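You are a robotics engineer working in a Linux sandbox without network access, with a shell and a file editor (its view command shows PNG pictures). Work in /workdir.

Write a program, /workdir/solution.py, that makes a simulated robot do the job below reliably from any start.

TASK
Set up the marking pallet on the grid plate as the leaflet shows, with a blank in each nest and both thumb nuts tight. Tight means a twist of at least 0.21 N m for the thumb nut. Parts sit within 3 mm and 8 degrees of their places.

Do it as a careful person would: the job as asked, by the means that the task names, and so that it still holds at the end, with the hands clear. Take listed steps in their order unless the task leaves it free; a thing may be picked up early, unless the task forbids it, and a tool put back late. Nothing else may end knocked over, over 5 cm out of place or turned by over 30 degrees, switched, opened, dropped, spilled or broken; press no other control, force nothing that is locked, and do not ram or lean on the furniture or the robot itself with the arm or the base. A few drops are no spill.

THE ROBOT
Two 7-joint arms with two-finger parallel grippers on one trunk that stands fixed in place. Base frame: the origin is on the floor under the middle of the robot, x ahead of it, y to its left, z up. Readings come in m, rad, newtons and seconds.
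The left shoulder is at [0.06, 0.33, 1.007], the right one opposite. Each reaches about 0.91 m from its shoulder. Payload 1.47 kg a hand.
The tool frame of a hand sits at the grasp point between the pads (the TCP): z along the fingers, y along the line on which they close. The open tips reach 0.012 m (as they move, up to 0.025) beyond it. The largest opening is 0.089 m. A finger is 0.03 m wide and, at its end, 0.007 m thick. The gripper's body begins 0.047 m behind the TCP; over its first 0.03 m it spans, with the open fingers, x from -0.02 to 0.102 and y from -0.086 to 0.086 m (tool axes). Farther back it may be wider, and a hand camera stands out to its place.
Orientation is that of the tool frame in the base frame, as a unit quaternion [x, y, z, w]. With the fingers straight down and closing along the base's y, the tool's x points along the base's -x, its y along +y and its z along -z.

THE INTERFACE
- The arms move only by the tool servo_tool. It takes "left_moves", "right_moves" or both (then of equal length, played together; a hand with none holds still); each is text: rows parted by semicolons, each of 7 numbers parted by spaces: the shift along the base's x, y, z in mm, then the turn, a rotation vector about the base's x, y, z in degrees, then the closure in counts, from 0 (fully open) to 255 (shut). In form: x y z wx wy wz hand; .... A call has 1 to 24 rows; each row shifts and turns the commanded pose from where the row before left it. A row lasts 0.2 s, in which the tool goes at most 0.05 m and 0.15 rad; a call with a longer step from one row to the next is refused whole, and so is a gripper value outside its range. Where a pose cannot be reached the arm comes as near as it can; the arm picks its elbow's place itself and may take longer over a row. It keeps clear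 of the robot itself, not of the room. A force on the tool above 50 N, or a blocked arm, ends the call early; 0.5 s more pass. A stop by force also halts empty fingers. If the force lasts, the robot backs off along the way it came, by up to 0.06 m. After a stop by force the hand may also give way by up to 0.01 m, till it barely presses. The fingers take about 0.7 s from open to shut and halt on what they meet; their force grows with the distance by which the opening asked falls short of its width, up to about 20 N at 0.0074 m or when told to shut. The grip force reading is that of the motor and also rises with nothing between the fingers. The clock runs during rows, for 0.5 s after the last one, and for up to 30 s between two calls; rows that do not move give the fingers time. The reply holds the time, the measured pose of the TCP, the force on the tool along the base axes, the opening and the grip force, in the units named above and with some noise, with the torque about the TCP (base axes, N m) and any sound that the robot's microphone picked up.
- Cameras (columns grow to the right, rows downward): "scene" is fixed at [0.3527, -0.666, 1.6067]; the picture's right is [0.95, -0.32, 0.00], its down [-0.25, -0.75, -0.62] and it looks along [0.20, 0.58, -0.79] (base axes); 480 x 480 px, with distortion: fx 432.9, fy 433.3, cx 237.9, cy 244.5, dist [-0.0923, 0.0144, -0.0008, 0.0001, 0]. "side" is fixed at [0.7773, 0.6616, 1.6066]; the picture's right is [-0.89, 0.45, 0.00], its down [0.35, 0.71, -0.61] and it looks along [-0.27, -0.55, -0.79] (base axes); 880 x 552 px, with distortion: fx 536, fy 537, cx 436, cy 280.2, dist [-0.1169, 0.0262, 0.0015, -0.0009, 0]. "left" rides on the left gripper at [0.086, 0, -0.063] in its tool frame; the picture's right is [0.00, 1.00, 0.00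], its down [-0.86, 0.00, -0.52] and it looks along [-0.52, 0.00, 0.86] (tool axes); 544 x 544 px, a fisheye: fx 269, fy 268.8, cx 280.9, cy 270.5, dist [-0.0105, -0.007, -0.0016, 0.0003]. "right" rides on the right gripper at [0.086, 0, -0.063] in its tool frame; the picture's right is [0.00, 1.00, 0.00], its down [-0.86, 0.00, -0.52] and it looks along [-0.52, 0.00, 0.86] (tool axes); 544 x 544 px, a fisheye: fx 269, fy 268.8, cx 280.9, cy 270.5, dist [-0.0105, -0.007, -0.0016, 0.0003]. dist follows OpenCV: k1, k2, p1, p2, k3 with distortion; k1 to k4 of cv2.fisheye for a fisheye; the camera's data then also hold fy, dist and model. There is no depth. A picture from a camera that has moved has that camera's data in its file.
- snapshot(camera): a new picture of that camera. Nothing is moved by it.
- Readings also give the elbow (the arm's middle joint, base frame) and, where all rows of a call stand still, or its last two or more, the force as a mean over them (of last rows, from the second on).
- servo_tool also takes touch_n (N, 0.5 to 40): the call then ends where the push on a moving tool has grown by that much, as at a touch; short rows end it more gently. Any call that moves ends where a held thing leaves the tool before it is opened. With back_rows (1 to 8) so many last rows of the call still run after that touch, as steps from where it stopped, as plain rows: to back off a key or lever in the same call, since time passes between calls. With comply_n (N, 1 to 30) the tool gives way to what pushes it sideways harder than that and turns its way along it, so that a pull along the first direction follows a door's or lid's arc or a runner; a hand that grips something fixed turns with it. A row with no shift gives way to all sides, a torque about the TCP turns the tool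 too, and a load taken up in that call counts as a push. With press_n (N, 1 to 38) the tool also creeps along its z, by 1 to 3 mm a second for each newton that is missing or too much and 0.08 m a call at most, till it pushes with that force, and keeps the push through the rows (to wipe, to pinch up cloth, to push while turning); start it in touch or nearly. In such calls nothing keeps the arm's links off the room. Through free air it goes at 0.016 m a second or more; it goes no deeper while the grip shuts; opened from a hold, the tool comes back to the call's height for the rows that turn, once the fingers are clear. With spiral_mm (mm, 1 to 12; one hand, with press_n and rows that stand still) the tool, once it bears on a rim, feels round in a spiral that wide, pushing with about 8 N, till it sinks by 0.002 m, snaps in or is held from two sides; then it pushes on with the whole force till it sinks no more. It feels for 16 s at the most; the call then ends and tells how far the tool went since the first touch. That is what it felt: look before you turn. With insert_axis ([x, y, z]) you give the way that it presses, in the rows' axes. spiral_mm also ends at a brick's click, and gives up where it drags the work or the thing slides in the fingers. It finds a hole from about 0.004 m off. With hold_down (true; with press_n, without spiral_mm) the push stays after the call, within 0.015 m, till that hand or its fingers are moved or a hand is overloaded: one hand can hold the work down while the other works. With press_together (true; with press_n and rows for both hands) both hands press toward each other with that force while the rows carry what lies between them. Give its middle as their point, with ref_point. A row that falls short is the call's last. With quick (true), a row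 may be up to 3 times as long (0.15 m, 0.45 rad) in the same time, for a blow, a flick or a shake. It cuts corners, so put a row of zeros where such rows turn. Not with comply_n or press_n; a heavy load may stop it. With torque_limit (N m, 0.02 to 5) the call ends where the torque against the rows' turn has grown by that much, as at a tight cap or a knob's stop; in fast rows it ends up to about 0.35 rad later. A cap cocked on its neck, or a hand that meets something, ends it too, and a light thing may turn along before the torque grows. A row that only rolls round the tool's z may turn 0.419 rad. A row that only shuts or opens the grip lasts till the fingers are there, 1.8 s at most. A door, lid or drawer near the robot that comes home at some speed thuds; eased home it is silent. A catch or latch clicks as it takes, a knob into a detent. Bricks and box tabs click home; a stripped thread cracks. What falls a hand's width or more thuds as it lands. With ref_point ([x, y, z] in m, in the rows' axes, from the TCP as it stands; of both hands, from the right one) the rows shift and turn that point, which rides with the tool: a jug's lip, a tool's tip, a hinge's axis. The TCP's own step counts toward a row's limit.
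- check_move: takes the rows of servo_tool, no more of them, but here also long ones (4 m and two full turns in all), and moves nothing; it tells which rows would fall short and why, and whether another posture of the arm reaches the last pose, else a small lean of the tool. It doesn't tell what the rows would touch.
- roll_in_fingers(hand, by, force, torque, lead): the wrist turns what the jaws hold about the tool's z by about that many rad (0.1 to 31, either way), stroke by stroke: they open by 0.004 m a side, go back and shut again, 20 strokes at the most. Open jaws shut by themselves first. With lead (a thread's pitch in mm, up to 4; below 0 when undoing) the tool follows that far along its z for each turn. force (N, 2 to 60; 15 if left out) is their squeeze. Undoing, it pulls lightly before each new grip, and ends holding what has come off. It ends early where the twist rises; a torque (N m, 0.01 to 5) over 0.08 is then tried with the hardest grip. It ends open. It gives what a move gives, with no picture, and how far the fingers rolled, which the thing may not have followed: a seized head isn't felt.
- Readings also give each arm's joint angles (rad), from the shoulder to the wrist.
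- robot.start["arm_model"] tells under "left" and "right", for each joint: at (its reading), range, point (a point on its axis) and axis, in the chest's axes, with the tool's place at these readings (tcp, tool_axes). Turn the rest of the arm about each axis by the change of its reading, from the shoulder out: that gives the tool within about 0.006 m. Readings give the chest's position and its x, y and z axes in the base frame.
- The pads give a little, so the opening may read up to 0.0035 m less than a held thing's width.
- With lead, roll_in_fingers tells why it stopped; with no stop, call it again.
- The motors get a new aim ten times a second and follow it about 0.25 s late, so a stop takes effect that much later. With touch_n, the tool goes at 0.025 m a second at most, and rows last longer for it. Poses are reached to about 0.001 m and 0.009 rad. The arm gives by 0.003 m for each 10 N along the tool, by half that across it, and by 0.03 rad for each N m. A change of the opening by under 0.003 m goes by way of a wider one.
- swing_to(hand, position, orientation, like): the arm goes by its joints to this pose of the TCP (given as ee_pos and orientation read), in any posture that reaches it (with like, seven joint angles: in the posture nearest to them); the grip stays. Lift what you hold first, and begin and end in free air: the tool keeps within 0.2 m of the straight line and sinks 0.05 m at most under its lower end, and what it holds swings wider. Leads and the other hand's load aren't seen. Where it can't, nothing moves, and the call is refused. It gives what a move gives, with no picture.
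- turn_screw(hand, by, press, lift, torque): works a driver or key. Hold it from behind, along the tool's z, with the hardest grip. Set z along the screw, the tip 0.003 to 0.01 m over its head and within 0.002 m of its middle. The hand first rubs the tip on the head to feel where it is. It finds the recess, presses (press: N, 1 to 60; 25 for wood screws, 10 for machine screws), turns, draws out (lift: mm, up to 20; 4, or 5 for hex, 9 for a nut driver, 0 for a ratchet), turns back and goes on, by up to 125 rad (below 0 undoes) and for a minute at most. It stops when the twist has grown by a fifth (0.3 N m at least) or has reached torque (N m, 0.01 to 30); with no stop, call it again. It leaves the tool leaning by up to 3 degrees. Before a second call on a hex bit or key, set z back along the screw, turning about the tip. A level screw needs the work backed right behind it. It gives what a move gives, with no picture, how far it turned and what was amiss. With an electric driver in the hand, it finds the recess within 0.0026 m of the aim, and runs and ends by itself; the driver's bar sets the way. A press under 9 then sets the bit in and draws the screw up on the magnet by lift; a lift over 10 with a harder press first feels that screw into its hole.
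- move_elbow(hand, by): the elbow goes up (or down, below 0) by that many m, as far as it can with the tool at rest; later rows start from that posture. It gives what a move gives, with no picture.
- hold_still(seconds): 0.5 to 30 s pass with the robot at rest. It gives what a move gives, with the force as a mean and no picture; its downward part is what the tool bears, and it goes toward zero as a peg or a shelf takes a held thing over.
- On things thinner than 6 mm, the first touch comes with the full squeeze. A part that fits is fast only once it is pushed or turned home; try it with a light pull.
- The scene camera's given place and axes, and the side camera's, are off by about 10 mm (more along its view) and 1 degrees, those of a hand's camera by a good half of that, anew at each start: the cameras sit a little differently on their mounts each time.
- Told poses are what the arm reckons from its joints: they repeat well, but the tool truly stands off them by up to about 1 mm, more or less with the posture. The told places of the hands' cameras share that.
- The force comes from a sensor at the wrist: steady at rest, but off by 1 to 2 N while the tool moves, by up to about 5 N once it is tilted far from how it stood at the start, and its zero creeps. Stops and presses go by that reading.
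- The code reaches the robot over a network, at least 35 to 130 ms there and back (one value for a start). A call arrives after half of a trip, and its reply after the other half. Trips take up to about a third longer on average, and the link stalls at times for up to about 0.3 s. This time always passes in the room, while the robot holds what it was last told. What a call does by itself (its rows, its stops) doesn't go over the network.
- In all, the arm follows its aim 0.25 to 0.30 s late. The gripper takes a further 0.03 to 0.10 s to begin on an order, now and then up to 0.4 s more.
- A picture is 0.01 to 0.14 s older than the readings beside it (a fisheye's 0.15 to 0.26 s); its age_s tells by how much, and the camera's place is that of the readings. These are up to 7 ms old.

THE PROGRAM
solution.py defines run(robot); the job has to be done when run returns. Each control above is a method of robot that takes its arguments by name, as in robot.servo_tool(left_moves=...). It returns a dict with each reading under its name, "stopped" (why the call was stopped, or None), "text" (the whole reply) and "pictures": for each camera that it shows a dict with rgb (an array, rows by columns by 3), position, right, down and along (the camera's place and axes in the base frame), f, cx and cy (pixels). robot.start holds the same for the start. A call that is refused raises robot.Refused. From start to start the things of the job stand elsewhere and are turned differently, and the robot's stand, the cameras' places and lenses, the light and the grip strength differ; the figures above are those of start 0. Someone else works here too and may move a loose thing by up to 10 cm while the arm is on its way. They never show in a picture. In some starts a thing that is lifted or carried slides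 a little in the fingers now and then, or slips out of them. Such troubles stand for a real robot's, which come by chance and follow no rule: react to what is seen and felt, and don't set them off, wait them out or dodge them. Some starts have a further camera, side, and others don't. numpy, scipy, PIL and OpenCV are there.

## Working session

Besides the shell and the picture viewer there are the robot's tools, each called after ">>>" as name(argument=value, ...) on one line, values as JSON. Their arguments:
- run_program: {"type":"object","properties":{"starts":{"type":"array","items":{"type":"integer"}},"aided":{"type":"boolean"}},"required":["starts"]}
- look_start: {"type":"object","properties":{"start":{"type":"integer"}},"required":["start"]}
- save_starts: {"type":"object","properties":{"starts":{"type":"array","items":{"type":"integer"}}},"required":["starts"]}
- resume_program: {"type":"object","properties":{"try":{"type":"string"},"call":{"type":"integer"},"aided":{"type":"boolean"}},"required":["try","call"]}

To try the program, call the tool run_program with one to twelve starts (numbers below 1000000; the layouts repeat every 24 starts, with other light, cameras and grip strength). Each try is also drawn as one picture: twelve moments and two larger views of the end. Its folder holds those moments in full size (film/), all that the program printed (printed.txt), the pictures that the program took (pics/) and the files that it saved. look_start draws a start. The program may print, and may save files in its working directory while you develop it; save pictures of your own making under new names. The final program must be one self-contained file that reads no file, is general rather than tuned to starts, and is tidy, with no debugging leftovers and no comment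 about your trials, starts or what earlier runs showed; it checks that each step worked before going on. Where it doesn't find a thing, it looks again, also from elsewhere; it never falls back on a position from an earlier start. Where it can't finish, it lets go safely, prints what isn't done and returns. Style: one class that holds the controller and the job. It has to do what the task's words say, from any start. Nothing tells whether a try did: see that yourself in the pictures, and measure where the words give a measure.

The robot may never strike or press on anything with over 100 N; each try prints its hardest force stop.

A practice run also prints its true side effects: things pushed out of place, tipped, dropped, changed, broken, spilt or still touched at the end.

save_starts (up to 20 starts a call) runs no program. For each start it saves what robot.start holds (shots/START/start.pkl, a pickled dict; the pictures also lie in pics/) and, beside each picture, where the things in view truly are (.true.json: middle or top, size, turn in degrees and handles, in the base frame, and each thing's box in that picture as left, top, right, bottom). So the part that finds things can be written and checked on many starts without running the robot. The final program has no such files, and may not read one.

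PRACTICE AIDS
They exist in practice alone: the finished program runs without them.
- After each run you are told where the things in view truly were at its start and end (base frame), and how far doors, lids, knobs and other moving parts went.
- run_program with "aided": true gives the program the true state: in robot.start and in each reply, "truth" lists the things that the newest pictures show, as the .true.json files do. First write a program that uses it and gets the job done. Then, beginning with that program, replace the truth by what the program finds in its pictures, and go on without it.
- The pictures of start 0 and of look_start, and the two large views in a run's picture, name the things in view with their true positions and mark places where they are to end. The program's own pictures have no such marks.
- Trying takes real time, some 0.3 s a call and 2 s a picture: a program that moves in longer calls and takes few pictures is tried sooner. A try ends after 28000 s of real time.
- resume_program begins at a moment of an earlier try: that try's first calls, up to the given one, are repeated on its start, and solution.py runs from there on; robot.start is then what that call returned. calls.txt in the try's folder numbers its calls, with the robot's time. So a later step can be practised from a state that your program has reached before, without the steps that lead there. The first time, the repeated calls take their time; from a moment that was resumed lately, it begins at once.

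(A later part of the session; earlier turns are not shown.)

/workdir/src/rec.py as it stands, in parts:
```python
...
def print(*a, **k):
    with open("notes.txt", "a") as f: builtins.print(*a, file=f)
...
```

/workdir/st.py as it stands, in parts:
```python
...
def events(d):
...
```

```bash
cd /workdir && cat src/j_work.py src/k_nut.py src/l_job.py src/rec.py
```

```text
    # ------------------------------------------------------------------ handling one part

    def pick(self, part):
        """Hover over a part, look at it, grip it and lift it; it stays if the look calls for a new plan."""
        move = self.plan(part)
        if move is None:
            raise LookupError("no arm can grip it")
        hand, end, hover = move.hand, move.ends[0], self.hover(part)
        self.note("PICK", part.kind, hand, "tilt/twist", self.stance(hand, end.tool)[:2:-1] / DEG, "cost", round(move.cost, 1), "gap", end.gap, "stage" * bool(move.stage), "at", part.pose[:3, 3] / MM)  # dev
        self.set_opening(hand, move.width + end.gap)
        self.travel(hand, pose(UP * hover) @ end.tool, [end.tool])
        view, expected = self.snapshot(hand), part.pose
        if not self.relocate(part, view):
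            self.lose(part, expected[:3, 3])
            raise RuntimeError("it is not where it was")
        tool = part.pose @ inverse(expected) @ end.tool
        if norm((tool - end.tool)[:3, 3]) > 6 * MM:
            return
        felt = self.follow(hand, [pose(UP * (hover - 0.004)) @ tool, tool], step=0.005, still=2, touch_n=7)
        if felt and self.tool(hand)[2, 3] > tool[2, 3] + 2 * MM:
            self.rise(hand, hover)
            self.refused[hand].append(pose(UP * hover) @ end.tool)
            raise RuntimeError("the fingers met something on the way down")
        if norm((self.tool(hand) - tool)[:3, 3]) > MM:
            self.follow(hand, [tool], still=2)
        opening, miss = self.move_fingers(hand, 0.0), (inverse(self.tool(hand)) @ tool)[:3, 3]
        self.note("  shut", round(opening / MM, 1), "miss", miss / MM, "grip", self.now[hand + "_grip_force"])  # dev
        if not -GRIP_TOLERANCE < opening - move.width < 2 * MM:
            self.move_fingers(hand, max(opening, move.width) + end.gap)
            self.rise(hand, hover)
            self.lose(part, expected[:3, 3])
            raise RuntimeError("the fingers did not close on it")
        self.load = Record(part=part, hand=hand, held=pose(miss * (1, 0, 1)) @ move.held, width=move.width,
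                           stage=move.stage, misses=0)
        part.pose = None
        self.rise(hand, hover)

    def carry(self, end):
        """Bring the load over the best of an end's poses; gives that choice, or None."""
        load = self.load
        grip = Record(held=load.held[None], width=np.array([load.width]), cost=np.zeros(1))
        move = self.choose(load.hand, grip, [end], self.room()) if len(end.poses) else None
        if move is None:
            return None
        self.travel(load.hand, pose(UP * self.hover(load.part)) @ move.ends[0].tool, [move.ends[0].tool])
        return move.ends[0]

    def let_go(self, gap):
        load, self.load = self.load, None
        self.move_fingers(load.hand, load.width + gap)
        self.rise(load.hand, self.hover(load.part) + 0.005)

    def set_down(self):
        """Put the load on a free spot of the bench, to be gripped anew."""
        load, part = self.load, self.load.part
        near, attitudes = self.tool(load.hand)[:3, 3], KINDS[part.kind].attitudes
        end = self.carry(self.bench_end(part, near, load.stage or attitudes[:1])) or self.carry(self.bench_end(part, near, attitudes))
        if end is None:
            raise LookupError("there is no place to set it down")
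        self.follow(load.hand, [pose(UP * 0.02) @ end.tool], still=1)
        self.follow(load.hand, [pose(UP * -0.005) @ end.tool], step=0.003, touch_n=3)
        self.note("  down", end.pose[:3, 3] / MM, (self.tool(load.hand) - end.tool)[:3, 3] / MM)  # dev
        part.pose, part.staged = end.pose, True
        self.let_go(end.gap)

    def inspect_load(self, view):
        """The load's pose in the tool frame as the camera has it, or None if it has slid in the fingers."""
        load, shape = self.load, KINDS[self.load.part.kind]
        place, turns = view.tool @ load.held, 0.01 * bool(shape.period)
        found = self.fit([view], load.part.kind, place, [2 * MM, MM, 0, 0, 0.03, turns], reaches=WIDE_REACH[1:],
                         axes=view.tool[:3, :3], pivot=inverse(load.held)[:3, 3])
        self.note("  held", found.change[[0, 1, 4, 5]] / MM, "doubt", found.doubt[[0, 1, 4, 5]] / MM, "support", round(found.support, 2), found.count, "merit", round(self.likeness([view], load.part.kind, found.pose)[0], 2), view=view, kind=load.part.kind, place=found.pose, nominal=place)  # dev
        if abs(found.change[0]) > 2 * MM or abs(found.change[4]) > 5 * DEG:
            return None
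        return pose((0, np.clip(found.change[1], -MM, MM), 0), np.clip(found.change[5], -0.015, 0.015)) @ load.held

    def aim(self, view, seat):
        """The tool's pose that has the load in its seat, by one view of both; None if the load has slid."""
        load = self.load
        held = self.inspect_load(view)
        carried = Record(kind=load.part.kind, pose=view.tool @ load.held)
        goal = self.relocate_plate(view, [carried]) @ seat
        for nest in self.parts:
            if nest.seated and nest.kind == load.part.kind.replace("blank", "nest") != load.part.kind:
                found = self.fit([view], nest.kind, goal @ inverse(seat) @ nest.seat, [0.5 * MM, 0.5 * MM, 0, 0, 0, 0.01],
                                 self.things(self.plate, nest) + [carried], NEAR_REACH[1:])
                self.note("  nest", found.change[[0, 1, 5]] / MM, "support", round(found.support, 2), found.count, view=view, kind=nest.kind, place=found.pose)  # dev
                goal = found.pose @ inverse(nest.seat) @ seat
        return None if held is None else goal @ inverse(held)

    def press_home(self, hand, goal, depth):
        """Lower the load by feel until it bears on its seat; False if it stays on a rim."""
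        self.follow(hand, [pose(UP * (depth + 0.003)) @ goal, pose(UP * -0.004) @ goal], step=0.004, touch_n=6)
        spirals = 1
        for _ in range(8):
            before = self.tool(hand)[2, 3]
            self.follow(hand, [], still=4, press_n=PRESS, insert_axis=[0, 0, -1])
            left, bearing = self.tool(hand)[2, 3] - goal[2, 3], self.upward_force(hand) > 0.5 * PRESS
            self.note("  press", round((before - goal[2, 3]) / MM, 1), (self.tool(hand) - goal)[:3, 3] / MM, "F", np.array(self.now[hand + "_wrist_force"]))  # dev
            if left < SEAT_TOLERANCE and (bearing or left < -SEAT_TOLERANCE):
                return True
            if bearing and before - self.tool(hand)[2, 3] < MM:
                if not spirals:
                    break
                spirals -= 1
                self.follow(hand, [], still=4, press_n=PRESS, insert_axis=[0, 0, -1], spiral_mm=2.5)
                self.note("  spiral", (self.tool(hand) - goal)[:3, 3] / MM, self.now["text"].split("\n")[-1][:200], self.now["stopped"])  # dev
        return False

    def put_in(self):
        """Bring the load to its seat, put it in and look whether it sits there."""
        load, part, hand = self.load, self.load.part, self.load.hand
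        end = self.carry(self.seat_end(part))
        if end:
            seat = inverse(self.plate.pose) @ end.pose
            self.note("PUT", part.kind, "tilt/twist", self.stance(hand, end.tool)[:2:-1] / DEG, "gap", end.gap, "joints", np.array(self.now[hand + "_joint angles"]))  # dev
            goal = self.aim(self.snapshot(hand), seat)
        if not end or goal is None:
            load.stage = KINDS[part.kind].attitudes[:1]
            raise RuntimeError("it has to be gripped anew")
        self.follow(hand, [pose(UP * (part.travel + 0.006)) @ goal], step=0.02, still=2)
        if not (self.screw_on(goal) if part.kind == "nut" else self.press_home(hand, goal, part.travel)):
            self.rise(hand, max(goal[2, 3] + self.hover(part) - self.tool(hand)[2, 3], 0.015))
            load.misses += 1
            if load.misses > 1:
                load.stage = KINDS[part.kind].attitudes[:1]
            raise RuntimeError("it did not go in")
        self.let_go(end.gap)
        if part.kind != "nut" and not self.seems_seated(part, self.snapshot(hand)):
            self.lose(part, end.pose[:3, 3])
            raise RuntimeError("it is not seen in its seat")
        self.record_seated(part)

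    # ------------------------------------------------------------------ the thumb nuts

    def stroke_range(self, hand, tool_at, opening):
        """How far the hand can turn each way round a stud, within reach and clear of everything."""
        room, points, limits = self.room(), self.hand_shape(opening).points, []
        for step in (-0.1, 0.1):
            angle = 0.0
            while (abs(self.stance(hand, tool_at(angle + step))[3]) < 125 * DEG and abs(angle) < 4
                   and self.stretch(hand, tool_at(angle + step)) < STRETCH - 0.003
                   and self.crowding(room, apply(tool_at(angle + step), points)) < 3):
                angle += step
            limits.append(angle)
        return limits

    def comes_off(self, hand):
        """Whether the nut follows a light pull, as one that is not on the thread does."""
        self.follow(hand, [], still=3)
        start, before = self.tool(hand), self.upward_force(hand)
        self.follow(hand, [pose(UP * 0.004) @ start], step=0.002, still=3)
        pull, rise = before - self.upward_force(hand), self.tool(hand)[2, 3] - start[2, 3]
        self.note("  pull", round(pull, 1), (self.tool(hand) - start)[:3, 3] / MM)  # dev
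        self.send("servo_tool", hand, [(0, 0, -4, 0, 0, 0)])
        return pull < 2 and rise > 2.5 * MM

    def twist(self, hand, axis):
        """The torque on the tool about an upright axis."""
        lever = self.tool(hand)[:3, 3] - axis
        return self.now[hand + "_wrist_torque"][2] + np.cross(lever, self.now[hand + "_wrist_force"])[2]

    def screw_on(self, goal):
        """Set the held nut on its stud and turn it, stroke by stroke, until it is tight; False if it doesn't bite."""
        load, hand = self.load, self.load.hand
        self.follow(hand, [pose(UP * (NUT_RUN - 0.005)) @ goal], step=0.0015, touch_n=3)
        axis, run = (goal @ load.held)[:3, 3], self.tool(hand)[2, 3] - goal[2, 3]
        self.note("  touch", (self.tool(hand) - goal)[:3, 3] / MM)  # dev
        if run > NUT_RUN + 0.003:
            return False
        rolling = goal[2, 2] < -0.999 and norm((axis - goal[:3, 3])[:2]) < 2 * MM
        pace, wide = 0.4 if rolling else 0.14, load.width + 0.008
        turned, bites, zero, twist, near_peak = 0.0, False, self.twist(hand, axis), 0.0, 0.0

        def tool_at(angle, gain=0.0):
            height = max(run - 0.5 * MM - (turned + gain) * THREAD_PITCH / (2 * np.pi), 0.0)
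            return pose(axis + UP * height, angle) @ pose(-axis) @ goal

        def angle_now():
            return (low + high) / 2 + wrap(yaw_of(self.tool(hand) @ inverse(goal)) - (low + high) / 2)

        def turn(last, step, start=None):
            angles = np.linspace(angle_now(), last, int(abs(last - angle_now()) / step) + 2)
            path = [tool_at(angle, max(angles[0] - angle, 0.0)) for angle in angles]
            self.follow(hand, path[start is not None:], turn=pace + 0.005, start=start)

        low, high = self.stroke_range(hand, tool_at, wide)
        self.note("  range", round(low, 1), round(high, 1), "rolling", rolling)  # dev
        while turned < MOST_TURNING and high - low > 0.3:
            first, twists = angle_now(), []
            if abs(twist) > SNUG or turned > NUT_TURNING:
                while len(twists) < 20 and angle_now() > low and (len(twists) < 8 or max(twists) > SNUG):
                    turn(angle_now() - 0.06, 0.07, tool_at(angle_now()))
                    twists.append(self.twist(hand, axis) - zero)
                    if twists[-1] > np.clip(0.93 * near_peak or TIGHT, JUST_TIGHT, TIGHT) and turned > 0.6 * NUT_TURNING:
                        self.note("  TIGHT", round(turned, 1), np.round(twists, 2).tolist())  # dev
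                        return True
                near_peak = max(twists, default=0.0) if max(twists, default=0.0) > SNUG else 0.0
            if not near_peak:
                turn(low, 0.75 * pace)
            turned, twist = turned + first - angle_now(), max(abs(self.twist(hand, axis) - zero), near_peak)
            self.note("  stroke", round(turned, 1), (self.tool(hand) - goal)[:3, 3] / MM, "F", np.array(self.now[hand + "_wrist_force"]), "M", round(twist, 2), "zero", round(zero, 2), "o", self.now[hand + "_opening"], np.round(twists, 2).tolist())  # dev
            if turned > 5 and not bites:
                bites = not self.comes_off(hand)
                if not bites:
                    return False
            self.move_fingers(hand, wide)
            turn(high, pace)
            zero = self.twist(hand, axis)
            self.move_fingers(hand, 0.0)
        load.part.pose = goal @ load.held
        self.let_go(0.008)
        raise LookupError("a thumb nut did not come down tight")

    # ------------------------------------------------------------------ the job

    def install(self, part):
        """Get one part into its seat, from whatever state each attempt leaves it in."""
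        for _ in range(MOST_ATTEMPTS):
            try:
                if not self.load and part.pose is None:
                    self.find_again(part)
                if not self.load and not part.seated:
                    self.pick(part)
                if self.load:
                    self.set_down() if self.load.stage else self.put_in()
            except (RuntimeError, self.robot.Refused) as trouble:
                print(f"{part.kind}: {trouble}.")
            if part.seated:
                return
        raise LookupError("too many attempts failed")

    def withdraw(self):
        """Set down whatever is held and take the hand away."""
        for action in (lambda: self.load and self.set_down(), lambda: self.busy and self.park(self.busy)):
            try:
                action()
            except (RuntimeError, LookupError, self.robot.Refused) as trouble:
                print(f"While withdrawing: {trouble}.")

    def allot_seats(self):
        """Give each of the leaflet's places the nearest part of its kind, and put the parts in that order."""
        spare, self.parts = self.parts, []
        for name, place, depth in STEPS:
            target = apply(self.plate.pose, MM * np.array(place))
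            distances = [np.inf if part.kind != name else 9 if part.pose is None else norm(part.pose[:3, 3] - target)
                         for part in spare]
            part = spare.pop(int(np.argmin(distances)))
            part.seat, part.travel = pose(MM * np.array(place)), depth * MM
            self.parts.append(part)

    def run(self):
        try:
            if not self.parts:  # dev
              self.survey()  # dev
              self.allot_seats()  # dev
            #final self.survey()
            #final self.allot_seats()
            for part in self.parts:
                if part.seated: continue  # dev
                self.checkpoint()  # dev
                self.install(part)
        except (RuntimeError, LookupError, self.robot.Refused) as trouble:
            print(f"Giving up: {trouble}.")
        self.withdraw()
        undone = [part.kind for part in self.parts if not part.seated] if self.parts else ["everything"]
        print("Not done: " + ", ".join(undone) if undone else "The pallet is set up and both thumb nuts are tight.")


class Recorder:
    def __init__(self, robot):
        import pickle, time
        self.robot, self.start, self.Refused = robot, robot.start, robot.Refused
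        self.f = open('log.pkl', 'wb'); self.pickle = pickle; self.t0 = time.time(); self.count = -1
        self.put('start', {}, robot.start)
    def put(self, name, kw, r):
        import time
        self.count += 1; r = dict(r); r['pictures'] = {k: {a: (cv2.imencode('.png', b)[1] if a == 'rgb' else b) for a, b in p.items()} for k, p in r.get('pictures', {}).items()}
        self.pickle.dump((name, kw, r, time.time() - self.t0), self.f); self.f.flush()
    def __getattr__(self, name):
        def f(**kw):
            r = getattr(self.robot, name)(**kw); self.put(name, kw, r); return r
        return f


import pickle, os
np.set_printoptions(suppress=True, precision=1, linewidth=250, legacy="1.25")
import builtins
def print(*a, **k):
    with open("notes.txt", "a") as f: builtins.print(*a, file=f)
def note(self, *words, view=None, **data):
    print(f"{self.now['time_s']:4.0f}", *words, flush=True)
    if view is not None:
        with open("trace.pkl", "ab") as f:
            pickle.dump(dict(data, tag=words[0].strip(), t=self.now["time_s"], tool=view.tool, hand=view.hand, mount=self.mount,
                             things=[(t.kind, t.pose) for t in self.things()]), f)
PalletJob.note = note
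STATE = ("mount", "closure", "refused", "busy", "plate", "leaflet", "bench", "parts", "load")
def checkpoint(self):
    self.note("== call", self.robot.count)
    pickle.dump(dict({k: getattr(self, k) for k in STATE}, clutter=self.clutter[::4, ::4]), open(f"state_{self.robot.count}.pkl", "wb"))
PalletJob.checkpoint = checkpoint
def dev_run(robot, state=None, first=None):
    import traceback
    if state:
        fake = dict(pickle.load(open(os.path.dirname(state) + "/log.pkl", "rb"))[2]); fake.update(robot.start); robot.start.update(fake)
    J = PalletJob(Recorder(robot))
    if state:
        vars(J).update(pickle.load(open(state, "rb"))); J.clutter = J.clutter.repeat(4, 0).repeat(4, 1)
    try:
        if first: first(J)
        else: J.run()
    except Exception: print(traceback.format_exc())
    print("END", J.now["time_s"]); builtins.print(open("notes.txt").read().split("\n")[-3][:200])
```

```bash
cd /workdir && cat build.py dev.py t18.py x/full.py x/res.py tr.py st.py; cat geo.py; ls; ls runs | tail -30
```

```text
import sys,glob
r=lambda n:open(f'/workdir/src/{n}.py').read()
parts=sorted(f.split('/')[-1][:-3] for f in glob.glob('/workdir/src/[c-q]_*.py'))
s=r('a_head')+r('b_const').rstrip('\n')+'\n\n\n'+r('class')+''.join(r(p) for p in parts).rstrip('\n')+'\n'
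if len(sys.argv)>1: s+=r('rec')+open(sys.argv[1]).read()
else: s=''.join(l for l in s.splitlines(True) if not l.rstrip().endswith('# dev')).replace('#final ','')+'\n\ndef run(robot):\n    PalletJob(robot).run()\n'
open('/workdir/solution.py','w').write(s); compile(s,'solution.py','exec'); print(len(s.split('\n')),'lines')
import sys; sys.path.insert(0,'/workdir')
from geo import readlog, grid, save, truth, glob
import numpy as np, cv2
np.set_printoptions(suppress=True,precision=2,linewidth=170)
def source(parts,init=''):
    r=lambda n:open(f'/workdir/src/{n}.py').read()
    return r('a_head')+r('b_const')+'\nclass PalletJob:\n'+init+''.join(r(p) for p in parts)
INIT='''
    def __init__(self):
        self.mount={h:CAMERA_MOUNT.copy() for h in HANDS}; self.hand_shapes={}
        self.shoulder={h:np.array([0.06,0.33*SIDE[h],1.007]) for h in HANDS}; self.refused={h:[] for h in HANDS}; self.busy=None; self.clutter=np.full(MAP_SIZE,BENCH,np.float32)
'''
exec(source(sorted(f.split('/')[-1][:-3] for f in glob.glob('/workdir/src/[c-g]_*.py')),INIT),globals())
def views_of(d,J):
    V=[]
    for n,kw,r,t in readlog(d):
        if 'left_ee_pos' in r: J.now=r
        if n=='snapshot' and kw['camera'] in HANDS:
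            v=J.make_view(kw['camera'],r['pictures'][kw['camera']]); v.raw=r['pictures'][kw['camera']]; v.t=J.now['time_s']; V.append(v)
    return V
def draw(J,v,items,scale=2,gain=None,crop=None,others=()):
    im=v.image*(gain or 120/np.median(v.image[100:400,100:440]))
    im=cv2.resize(np.clip(im,0,255).astype(np.uint8),None,fx=scale,fy=scale,interpolation=cv2.INTER_CUBIC)
    allp=[]
    for name,T in items:
        l=J.outline(v,name,T,others,spacing=max(1.5,5/scale))
        px=(J.project(v,apply(T,l.points))+0.5)*scale-0.5; allp.append(px)
        for p in px: cv2.circle(im,(int(p[0]*8),int(p[1]*8)),5,(255,0,255),-1,cv2.LINE_AA,3)
    if crop:
        px=np.vstack(allp); c=((px.min(0)+px.max(0))/2) if len(px) else (272*scale,272*scale)
        im=cv2.getRectSubPix(im,(crop,crop),(int(c[0])+.5,int(c[1])+.5))
    return im
def draw_hand(J,v,im,scale):
    for b in J.hand_shape(v.opening).solids:
        C=b.corners; H=ConvexHull(C)
        for a in range(len(C)):
            for c in range(a):
                on=(np.abs(C[[a,c]]@b.planes[:,:3].T+b.planes[:,3])<1e-6).all(0).sum()
                if on>=2:
                    px=(J.project(v,apply(v.tool,np.linspace(C[a],C[c],12)))+.5)*scale-.5
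                    cv2.polylines(im,[(px*8).astype(np.int32)],False,(255,255,0),1,cv2.LINE_AA,3)
import pickle
def load(s,start=True):
    d=f'runs/007_start{s}'; J=PalletJob(); V=views_of(d,J); J.mount,P=pickle.load(open(d+'/cal.pkl','rb'))
    J.now=readlog(d)[0][2]; S=[J.make_view(h,J.now['pictures'][h]) for h in HANDS]
    return J,V+S,P
def show(v,gain=None): return np.clip(v.image*(gain or 120/np.median(v.image[100:400,100:440])),0,255).astype(np.uint8)
NAMES={'locating pin':'pin','camera target':'target','cylinder cap':'round blank','spool cover':'oblong blank','gland blank':'hexagon blank','marking mask':'mask','grid plate':'plate','mask spacer':'spacer'}
def parts_of(s):
    return [Record(kind=NAMES.get(t['name'],t['name']),pose=pose([*t['centre'][:2],0.76 if t['name']=='grid plate' else 0.74],t['yaw']*DEG)) for t in truth(s)]
ALL=(0,1,3,5,7,8,10,11,13,15,19,22)
def world(s):
    J,V,P=load(s); K=[Record(**k) for k in pickle.load(open(f'runs/007_start{s}/known.pkl','rb'))]
    J.plate,J.leaflet,J.parts=K[0],K[1],K[2:]
    if J.stripe_evidence(V,P)<0: J.plate.pose=P@pose(yaw=np.pi)
    return J,V
def mapim(J):
    top=J.height_map(J.things()); c=np.clip((J.clutter-BENCH)/.12,0,1); k=np.clip((top-BENCH)/.06,0,1)
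    im=np.dstack([(c>0)*(.3+.7*c),(k>0)*(.3+.7*k),0*c]); return (im[::-2,::-2]*255).astype(np.uint8)
from tr import *
import time
def scene(d,t):
    J,T=traces(d); V=views_of(d,J); x=max((x for x in T if x.t<=t+1),key=lambda x:x.t)
    J.plate,J.leaflet,J.parts=x.things[0],x.things[1],x.things[2:]
    return J,V
def test(run,lo,hi,name,spot,drop=None):
    d='runs/'+run; J,V=scene(d,hi); V=[v for v in V if lo<=v.t<=hi]
    if drop: J.parts=[p for p in J.parts if norm(p.pose[:2,3]-drop)>0.004]
    for v in V: J.blank_out(v)
    t0=time.time(); area=np.repeat(spot,2)+0.16*np.array([-1,1,-1,1])
    F=J.search(V[:2],name,J.things(),area,True,20 if name=='pin' else 4)
    print(run,len(V),round(time.time()-t0,1),[(round(f.merit,2),f.tumbled,(apply(f.pose,KINDS[name].middle)/MM).round().tolist(),round(np.arccos(f.pose[2,2])/DEG)) for f in F[:3]])
    return [draw(J,v,[(name,F[0].pose)],2,crop=270) for v in V[:3]] if F else []
if __name__=='__main__':
    ims=[]
    for a in [('017_start20',475,487,'hexagon blank',(.613,-.074)),('017_start6',690,712,'nut',(.59,.15)),('017_start9',232,239,'pin',(.6,-.38)),('017_start2',187,202,'pin',(.684,-.152)),('017_start21',162,177,'pin',(.606,-.139)),('016_start3',575,589,'nut',(.579,-.064))]: ims+=test(*a)
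    save('v/a.png',grid(ims,6))


def run(robot):
    dev_run(robot)


def run(robot):
    dev_run(robot, state="/workdir/runs/015_start3/state_294.pkl")
from dev import *
def traces(d):
    out=[]
    with open(d+'/trace.pkl','rb') as f:
        while True:
            try: out.append(pickle.load(f))
            except Exception: break
    J=PalletJob(); V=views_of(d,J)
    for t in out:
        t['view']=min((v for v in V if v.hand==t['hand']),key=lambda v:np.abs(v.tool-t['tool']).sum()+1e-7*abs(v.t-t['t']))
        t['things']=[Record(kind=k,pose=p) for k,p in t['things']]
    J.mount=out[-1]['mount']
    return J,[Record(**t) for t in out]
if __name__=='__main__':
    ims=[]
    for spec in sys.argv[3:]:
        d,tags,lo,hi=spec.split(':'); J,T=traces(glob.glob(f'runs/{d}')[0])
        for t in T:
            if t.tag in tags.split(',') and float(lo)<=t.t+.5<=float(hi)+1:
                im=draw(J,t.view,[(t.kind,t.place)],float(sys.argv[1]),crop=int(sys.argv[2]) or None,others=[o for o in t.things if o.kind!=t.kind and t.tag!='held'])
                cv2.putText(im,f'{d[4:]} {t.tag} {t.t:.0f}',(3,14),0,.45,(255,255,0),1); ims.append(im)
    save('v/a.png',grid(ims,max(1,min(len(ims),1650//ims[0].shape[1]))))
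import re,sys,glob,numpy as np
num=lambda s:[float(x) for x in re.findall(r'-?\d+\.?\d*(?:e[-+]?\d+)?',s)]
def events(d):
    out=[];cur=None
    for l in open(d+'/notes.txt'):
        w=l.split()
        if len(w)<2: continue
        if w[1]=='PICK': cur=dict(d=d.split('start')[-1],kind=re.search(r'PICK (.*?) (left|right)',l)[1],hand=re.search(r'(left|right)',l)[1][0],t=w[0],tilt=num(l.split('twist')[1])[0],press=[],msg='',spiral=[]); out.append(cur)
        elif cur is None: continue
        elif w[1]=='see': cur['see']=num(l.split('[',1)[1])
        elif w[1]=='shut': cur['shut']=num(l)[1:]
        elif w[1]=='held': cur.setdefault('held',[]).append(num(l.split('[',1)[1]))
        elif w[1]=='press': cur['press'].append(num(l)[1:])
        elif w[1]=='spiral': cur['spiral'].append(l.strip()[:200])
        elif w[1]=='seat': cur['seat']=num(l.split('[',1)[1])
        elif w[1]=='down': cur['down']=num(l)[-1]
        elif not w[0].isdigit(): cur['msg']+=l.strip().split(': ')[-1][3:18]+'|'
    return out
if __name__=='__main__':
    E=[e for d in sorted(glob.glob('runs/'+sys.argv[1])) for e in events(d)]
    for e in E:
        if re.search(sys.argv[2],e['kind']) and 'held' in e and eval(sys.argv[3] if len(sys.argv)>3 else '1'):
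            h=e['held'][0]
            print(e['d'],e['t'],e['kind'][:9],e['hand'],int(e['tilt']),'see',e['see'][-1],'held',h[0],h[1],int(h[2]),h[-3],'| pr',[(p[0],*p[1:4]) for p in e['press'][:1]+e['press'][1:][-1:]],len(e['spiral']) or '',e.get('down',''),e['msg'])
import pickle,cv2,numpy as np,json,glob
def L(s): return pickle.load(open(f'/workdir/shots/{s}/start.pkl','rb'))
def loadpic(path):
    p=json.load(open(path.replace('.png','.json')))
    for k in ('position','right','down','along','dist'): p[k]=np.array(p[k],float)
    p['rgb']=cv2.imread(path)[:,:,::-1].copy(); return p
def K(p): return np.array([[p['f'],0,p['cx']],[0,p['fy'],p['cy']],[0,0,1.]])
def Rm(p): return np.array([p['right'],p['down'],p['along']],float)
def ray(p,uv):
    uv=np.array(uv,float).reshape(-1,1,2)
    if p['model']=='fisheye': n=cv2.fisheye.undistortPoints(uv,K(p),np.array(p['dist'],float))
    else: n=cv2.undistortPoints(uv,K(p),np.array(p['dist'],float))
    n=n.reshape(-1,2); d=np.c_[n,np.ones(len(n))]@Rm(p)
    return d/np.linalg.norm(d,axis=1,keepdims=True)
def proj(p,P):
    P=np.array(P,float); sh=P.shape[:-1]
    q=(P.reshape(-1,3)-p['position'])@Rm(p).T
    k=p['dist']
    if p['model']=='fisheye':
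        r=np.hypot(q[:,0],q[:,1])+1e-12; t=np.arctan2(r,q[:,2]); t2=t*t
        td=t*(1+t2*(k[0]+t2*(k[1]+t2*(k[2]+t2*k[3]))))
        x=q[:,0]/r*td; y=q[:,1]/r*td
    else:
        a=q[:,0]/q[:,2]; b=q[:,1]/q[:,2]; r2=a*a+b*b; g=1+r2*(k[0]+r2*(k[1]+r2*k[4]))
        x=a*g+2*k[2]*a*b+k[3]*(r2+2*a*a); y=b*g+k[2]*(r2+2*b*b)+2*k[3]*a*b
    return np.stack([p['f']*x+p['cx'],p['fy']*y+p['cy']],-1).reshape(sh+(2,))
def onz(p,uv,z):
    d=ray(p,uv); return p['position']+d*((z-p['position'][2])/d[:,2:3])
def tri(obs):
    A=np.zeros((3,3));b=np.zeros(3)
    for p,uv in obs:
        d=ray(p,uv)[0]; M=np.eye(3)-np.outer(d,d); A+=M; b+=M@p['position']
    return np.linalg.solve(A,b)
def warp(p,o,ex,ey,w,h,res):
    u,v=np.meshgrid(np.arange(w),np.arange(h))
    P=np.array(o)+u[...,None]*res*np.array(ex)+v[...,None]*res*np.array(ey)
    m=proj(p,P).astype(np.float32)
    return cv2.remap(p['rgb'],m[...,0],m[...,1],cv2.INTER_CUBIC)
def save(path,rgb): cv2.imwrite(path,np.ascontiguousarray(rgb[:,:,::-1]))
def truth(s):
    T={}
    for f in glob.glob(f'/workdir/shots/{s}/pics/*.true.json'):
        for t in json.load(open(f))['things']: T[(t['name'],tuple(t['centre']))]=t
    return list(T.values())
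def grid(ims,n):
    h=max(i.shape[0] for i in ims); w=max(i.shape[1] for i in ims)
    ims=[cv2.copyMakeBorder(np.ascontiguousarray(i),0,h-i.shape[0],0,w-i.shape[1],0) for i in ims]
    while len(ims)%n: ims.append(ims[0]*0)
    return np.vstack([np.hstack(ims[i:i+n]) for i in range(0,len(ims),n)])
def readlog(d):
    out=[]
    with open(d+'/log.pkl','rb') as f:
        while True:
            try: n,kw,r,t=pickle.load(f)
            except Exception: break
            for p in r['pictures'].values(): p['rgb']=cv2.imdecode(p['rgb'],-1)
            out.append((n,kw,r,t))
    return out
from scipy.spatial.transform import Rotation as Rot
def corr(p,e):
    q=dict(p); R=Rm(p); q['position']=p['position']+R.T@e[:3]
    R2=Rot.from_rotvec(e[3:6]).as_matrix().T@R; q['right'],q['down'],q['along']=R2; return q
def elev(p,xy,half=0.025,z0=0.732,z1=0.81,res=0.0002):
    """picture rectified on the upright plane through xy that faces the camera; ticks every 5 mm"""
    d=np.array([*(np.array(xy)-p['position'][:2]),0]); d/=np.linalg.norm(d); r=np.array([d[1],-d[0],0])
    im=warp(p,np.array([*xy,z1])-r*half,r,[0,0,-1],int(2*half/res),int((z1-z0)/res),res)
    im=np.clip(im*(150/np.median(im)),0,255).astype(np.uint8)
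    for z in np.arange(0.74,z1,0.005):
        v=int((z1-z)/res); im[v,:12 if round(z*1000)%10 else 25]=(255,255,0)
    for u in np.arange(0,2*half,0.005): im[-12:,int(u/res)]=(255,255,0)
    return im
base.py
build.py
cal0.py
cal3.npy
dev.py
geo.py
lg.py
mont.py
pics
runs
shots
sl.py
solution.py
src
st.py
start0
t1.py
t10.py
t11.py
t12.py
t13.py
t14.py
t15.py
t16.py
t17.pkl
t17.py
t18.py
t2.py
t3.py
t4.py
t5.py
t6.py
t7.py
t8.py
t9.py
tr.py
v
x
007_start11
007_start13
007_start15
007_start19
007_start22
007_start3
007_start5
007_start7
007_start8
008_start3
009_start3
010_start3
011_start3
012_start3
013_start3
014_start3
015_start3
016_start3
017_start12
017_start14
017_start16
017_start17
017_start18
017_start2
017_start20
017_start21
017_start23
017_start4
017_start6
017_start9
```

```bash
cd /workdir && python - <<'E'
from st import *
import collections
E=[e for d in sorted(glob.glob('runs/017*')) for e in events(d)]
by=collections.defaultdict(list)
for e in E:
    if e['press']: by[e['kind']].append((e['press'][0][0],e['press'][0][3],len(e['press']),len(e['spiral'])))
for k,v in by.items():
    print(k,len(v),'first-touch:',sorted(round(x[0],1) for x in v if x[0]>0.8 or x[2]>1), 'n ok',sum(x[0]<=0.8 and x[2]==1 for x in v),'range',min(x[0] for x in v),'after press',np.percentile([x[1] for x in v],[0,50,90]))
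E
python st.py '017*' . "e['press'] and (e['press'][0][0]>2.5)" | cut -c1-200; grep -h "see pin" runs/017*/notes.txt | awk '$NF<0.3' | head -30
```

```text
pin 58 first-touch: [11.9, 12.1, 13.1, 13.6, 14.7] n ok 53 range -0.9 after press [-1.   -0.3   0.23]
spacer 14 first-touch: [31.5, 40.0] n ok 12 range -0.5 after press [-0.6  -0.05 10.3 ]
target 15 first-touch: [1.0, 1.1, 1.1, 1.1, 1.2, 1.3, 1.7, 11.7, 12.1, 12.4, 12.4, 14.8] n ok 3 range -0.1 after press [-0.2   1.1   5.46]
round nest 7 first-touch: [] n ok 7 range -0.7 after press [-0.7  -0.3   0.04]
oblong nest 7 first-touch: [1.0] n ok 6 range -0.2 after press [-0.2   0.    0.56]
hexagon nest 7 first-touch: [1.0, 4.5] n ok 5 range 0.0 after press [0.  0.2 0.9]
round blank 7 first-touch: [] n ok 7 range -0.3 after press [-0.3   0.1   0.22]
oblong blank 6 first-touch: [1.1, 4.7] n ok 4 range -0.1 after press [-0.6  -0.15  0.65]
hexagon blank 5 first-touch: [] n ok 5 range 0.0 after press [-0.2   0.4   0.52]
mask 5 first-touch: [1.6, 1.9] n ok 3 range -0.6 after press [-0.7  -0.3   1.78]
12 179 pin r 20 see 0.42 held -0.1 0.2 -30 0.96 | pr [(13.1, 2.7, 1.5, 12.7), (2.5, 1.1, 8.6, -0.2)] 2  did not go in.|is not seen in |
12 257 pin r 10 see 0.4 held 0.2 -0.5 -17 0.84 | pr [(11.9, 0.6, 1.3, -0.5), (-0.5, 0.8, 1.3, -0.6)]   
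14 130 pin l 10 see 0.34 held -0.4 -0.4 -36 0.79 | pr [(13.6, 2.1, -0.5, 13.1), (10.7, -0.9, -2.5, 10.7)] 1 -2.8 did not go in.|has to be gripp|
14 198 pin l 0 see 0.39 held -1.9 0.1 0 0.86 | pr [(14.7, 2.0, -0.6, 13.9), (11.7, -0.3, 0.1, 11.7)] 1 -2.2 did not go in.|has to be gripp|
14 385 spacer l 0 see 0.78 held 0.2 0.3 -5 0.78 | pr [(31.5, -0.1, 0.2, 14.5), (-0.3, 0.1, 0.2, -0.4)]   
14 470 target r 0 see 0.76 held 0.2 0.5 -9 0.79 | pr [(12.4, 0.3, 0.3, 4.8), (4.8, 0.3, 0.3, 0.9)]   
17 137 pin l 0 see 0.46 held -0.0 0.4 -1 0.99 | pr [(12.1, 0.4, 0.0, -0.1), (-0.1, 0.5, -0.1, -0.2)]   
17 328 target l 28 see 0.76 held 0.1 0.1 -7 0.85 | pr [(11.7, 0.2, 0.0, 0.7), (0.7, 0.1, 0.0, 0.7)]   
17 361 target r 0 see 0.74 held -0.1 0.0 -3 0.8 | pr [(12.1, 0.6, 0.2, 1.3), (1.3, 0.6, 0.3, 1.3)]   
20 235 spacer r 10 see 0.76 held 0.2 0.4 -8 0.91 | pr [(40.0, 0.1, -0.3, 23.3), (-0.2, 0.3, -0.3, -0.4)]   
4 314 target l 0 see 0.74 held -0.2 0.0 -9 0.76 | pr [(12.4, 0.2, -0.7, 10.0), (10.0, 0.4, -0.3, 0.7)]   
4 470 oblong bl l 10 see 0.82 held 0.4 -0.1 3 0.63 | pr [(4.7, 0.3, 1.1, -0.6)]   
6 291 target r 20 see 0.72 held 0.3 0.4 -8 0.83 | pr [(14.8, 1.5, 1.1, 5.9), (3.3, 1.8, 0.9, 3.2)] 2 0.2 did not go in.|did not go in.|
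6 522 hexagon n l 0 see 0.65 held 1.0 0.4 -70 0.64 | pr [(4.5, 0.8, -1.4, 0.9)]   
 290   see pin [-0.3 -1.5] 0.0 merit 0.06
 183   see pin [ 2.3 -0.5] 0.0 merit 0.25
 249   see pin [ 2.  -0.5] 0.0 merit 0.23
 114   see pin [ 0.9 -0.2] 0.0 merit 0.28
 136   see pin [ 0.8 -1.1] 0.0 merit 0.18
 163   see pin [-0.2 -0.6] 0.0 merit 0.21
 182   see pin [1.1 0.6] 0.0 merit 0.22
 200   see pin [0.9 0.1] 0.0 merit 0.19
 220   see pin [ 0.  -0.2] 0.0 merit 0.21
 238   see pin [-0.3 -0.5] 0.0 merit 0.2
 257   see pin [-1.3 -0.2] 0.0 merit 0.09
 276   see pin [-1.6 -0.1] 0.0 merit 0.21
 296   see pin [0.1 0.1] 0.0 merit 0.21
 315   see pin [-0.2 -0.5] 0.0 merit 0.17
 335   see pin [-0.1 -0.3] 0.0 merit 0.18
 355   see pin [0.6 0.3] 0.0 merit 0.2
 374   see pin [-0.2 -0.5] 0.0 merit 0.2
 394   see pin [-1.3 -0.2] 0.0 merit 0.2
 194   see pin [ 1.4 -0.5] 0.0 merit 0.27
 141   see pin [ 0.5 -0. ] 0.0 merit 0.2
 157   see pin [ 0.5 -0.4] 0.0 merit 0.11
 174   see pin [0.9 1.7] 0.0 merit 0.23
 191   see pin [ 2.1 -0.1] 0.0 merit 0.15
 209   see pin [1.5 1.1] 0.0 merit 0.2
 226   see pin [0.6 1.6] 0.0 merit 0.17
 242   see pin [1.5 1.4] 0.0 merit 0.15
 259   see pin [-0.1 -0.1] 0.0 merit 0.15
 297   see pin [ 0.3 -1.3] 0.0 merit 0.27
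 321   see pin [ 0.7 -0.2] 0.0 merit 0.27
 345   see pin [-0.2  0.7] 0.0 merit 0.2
```

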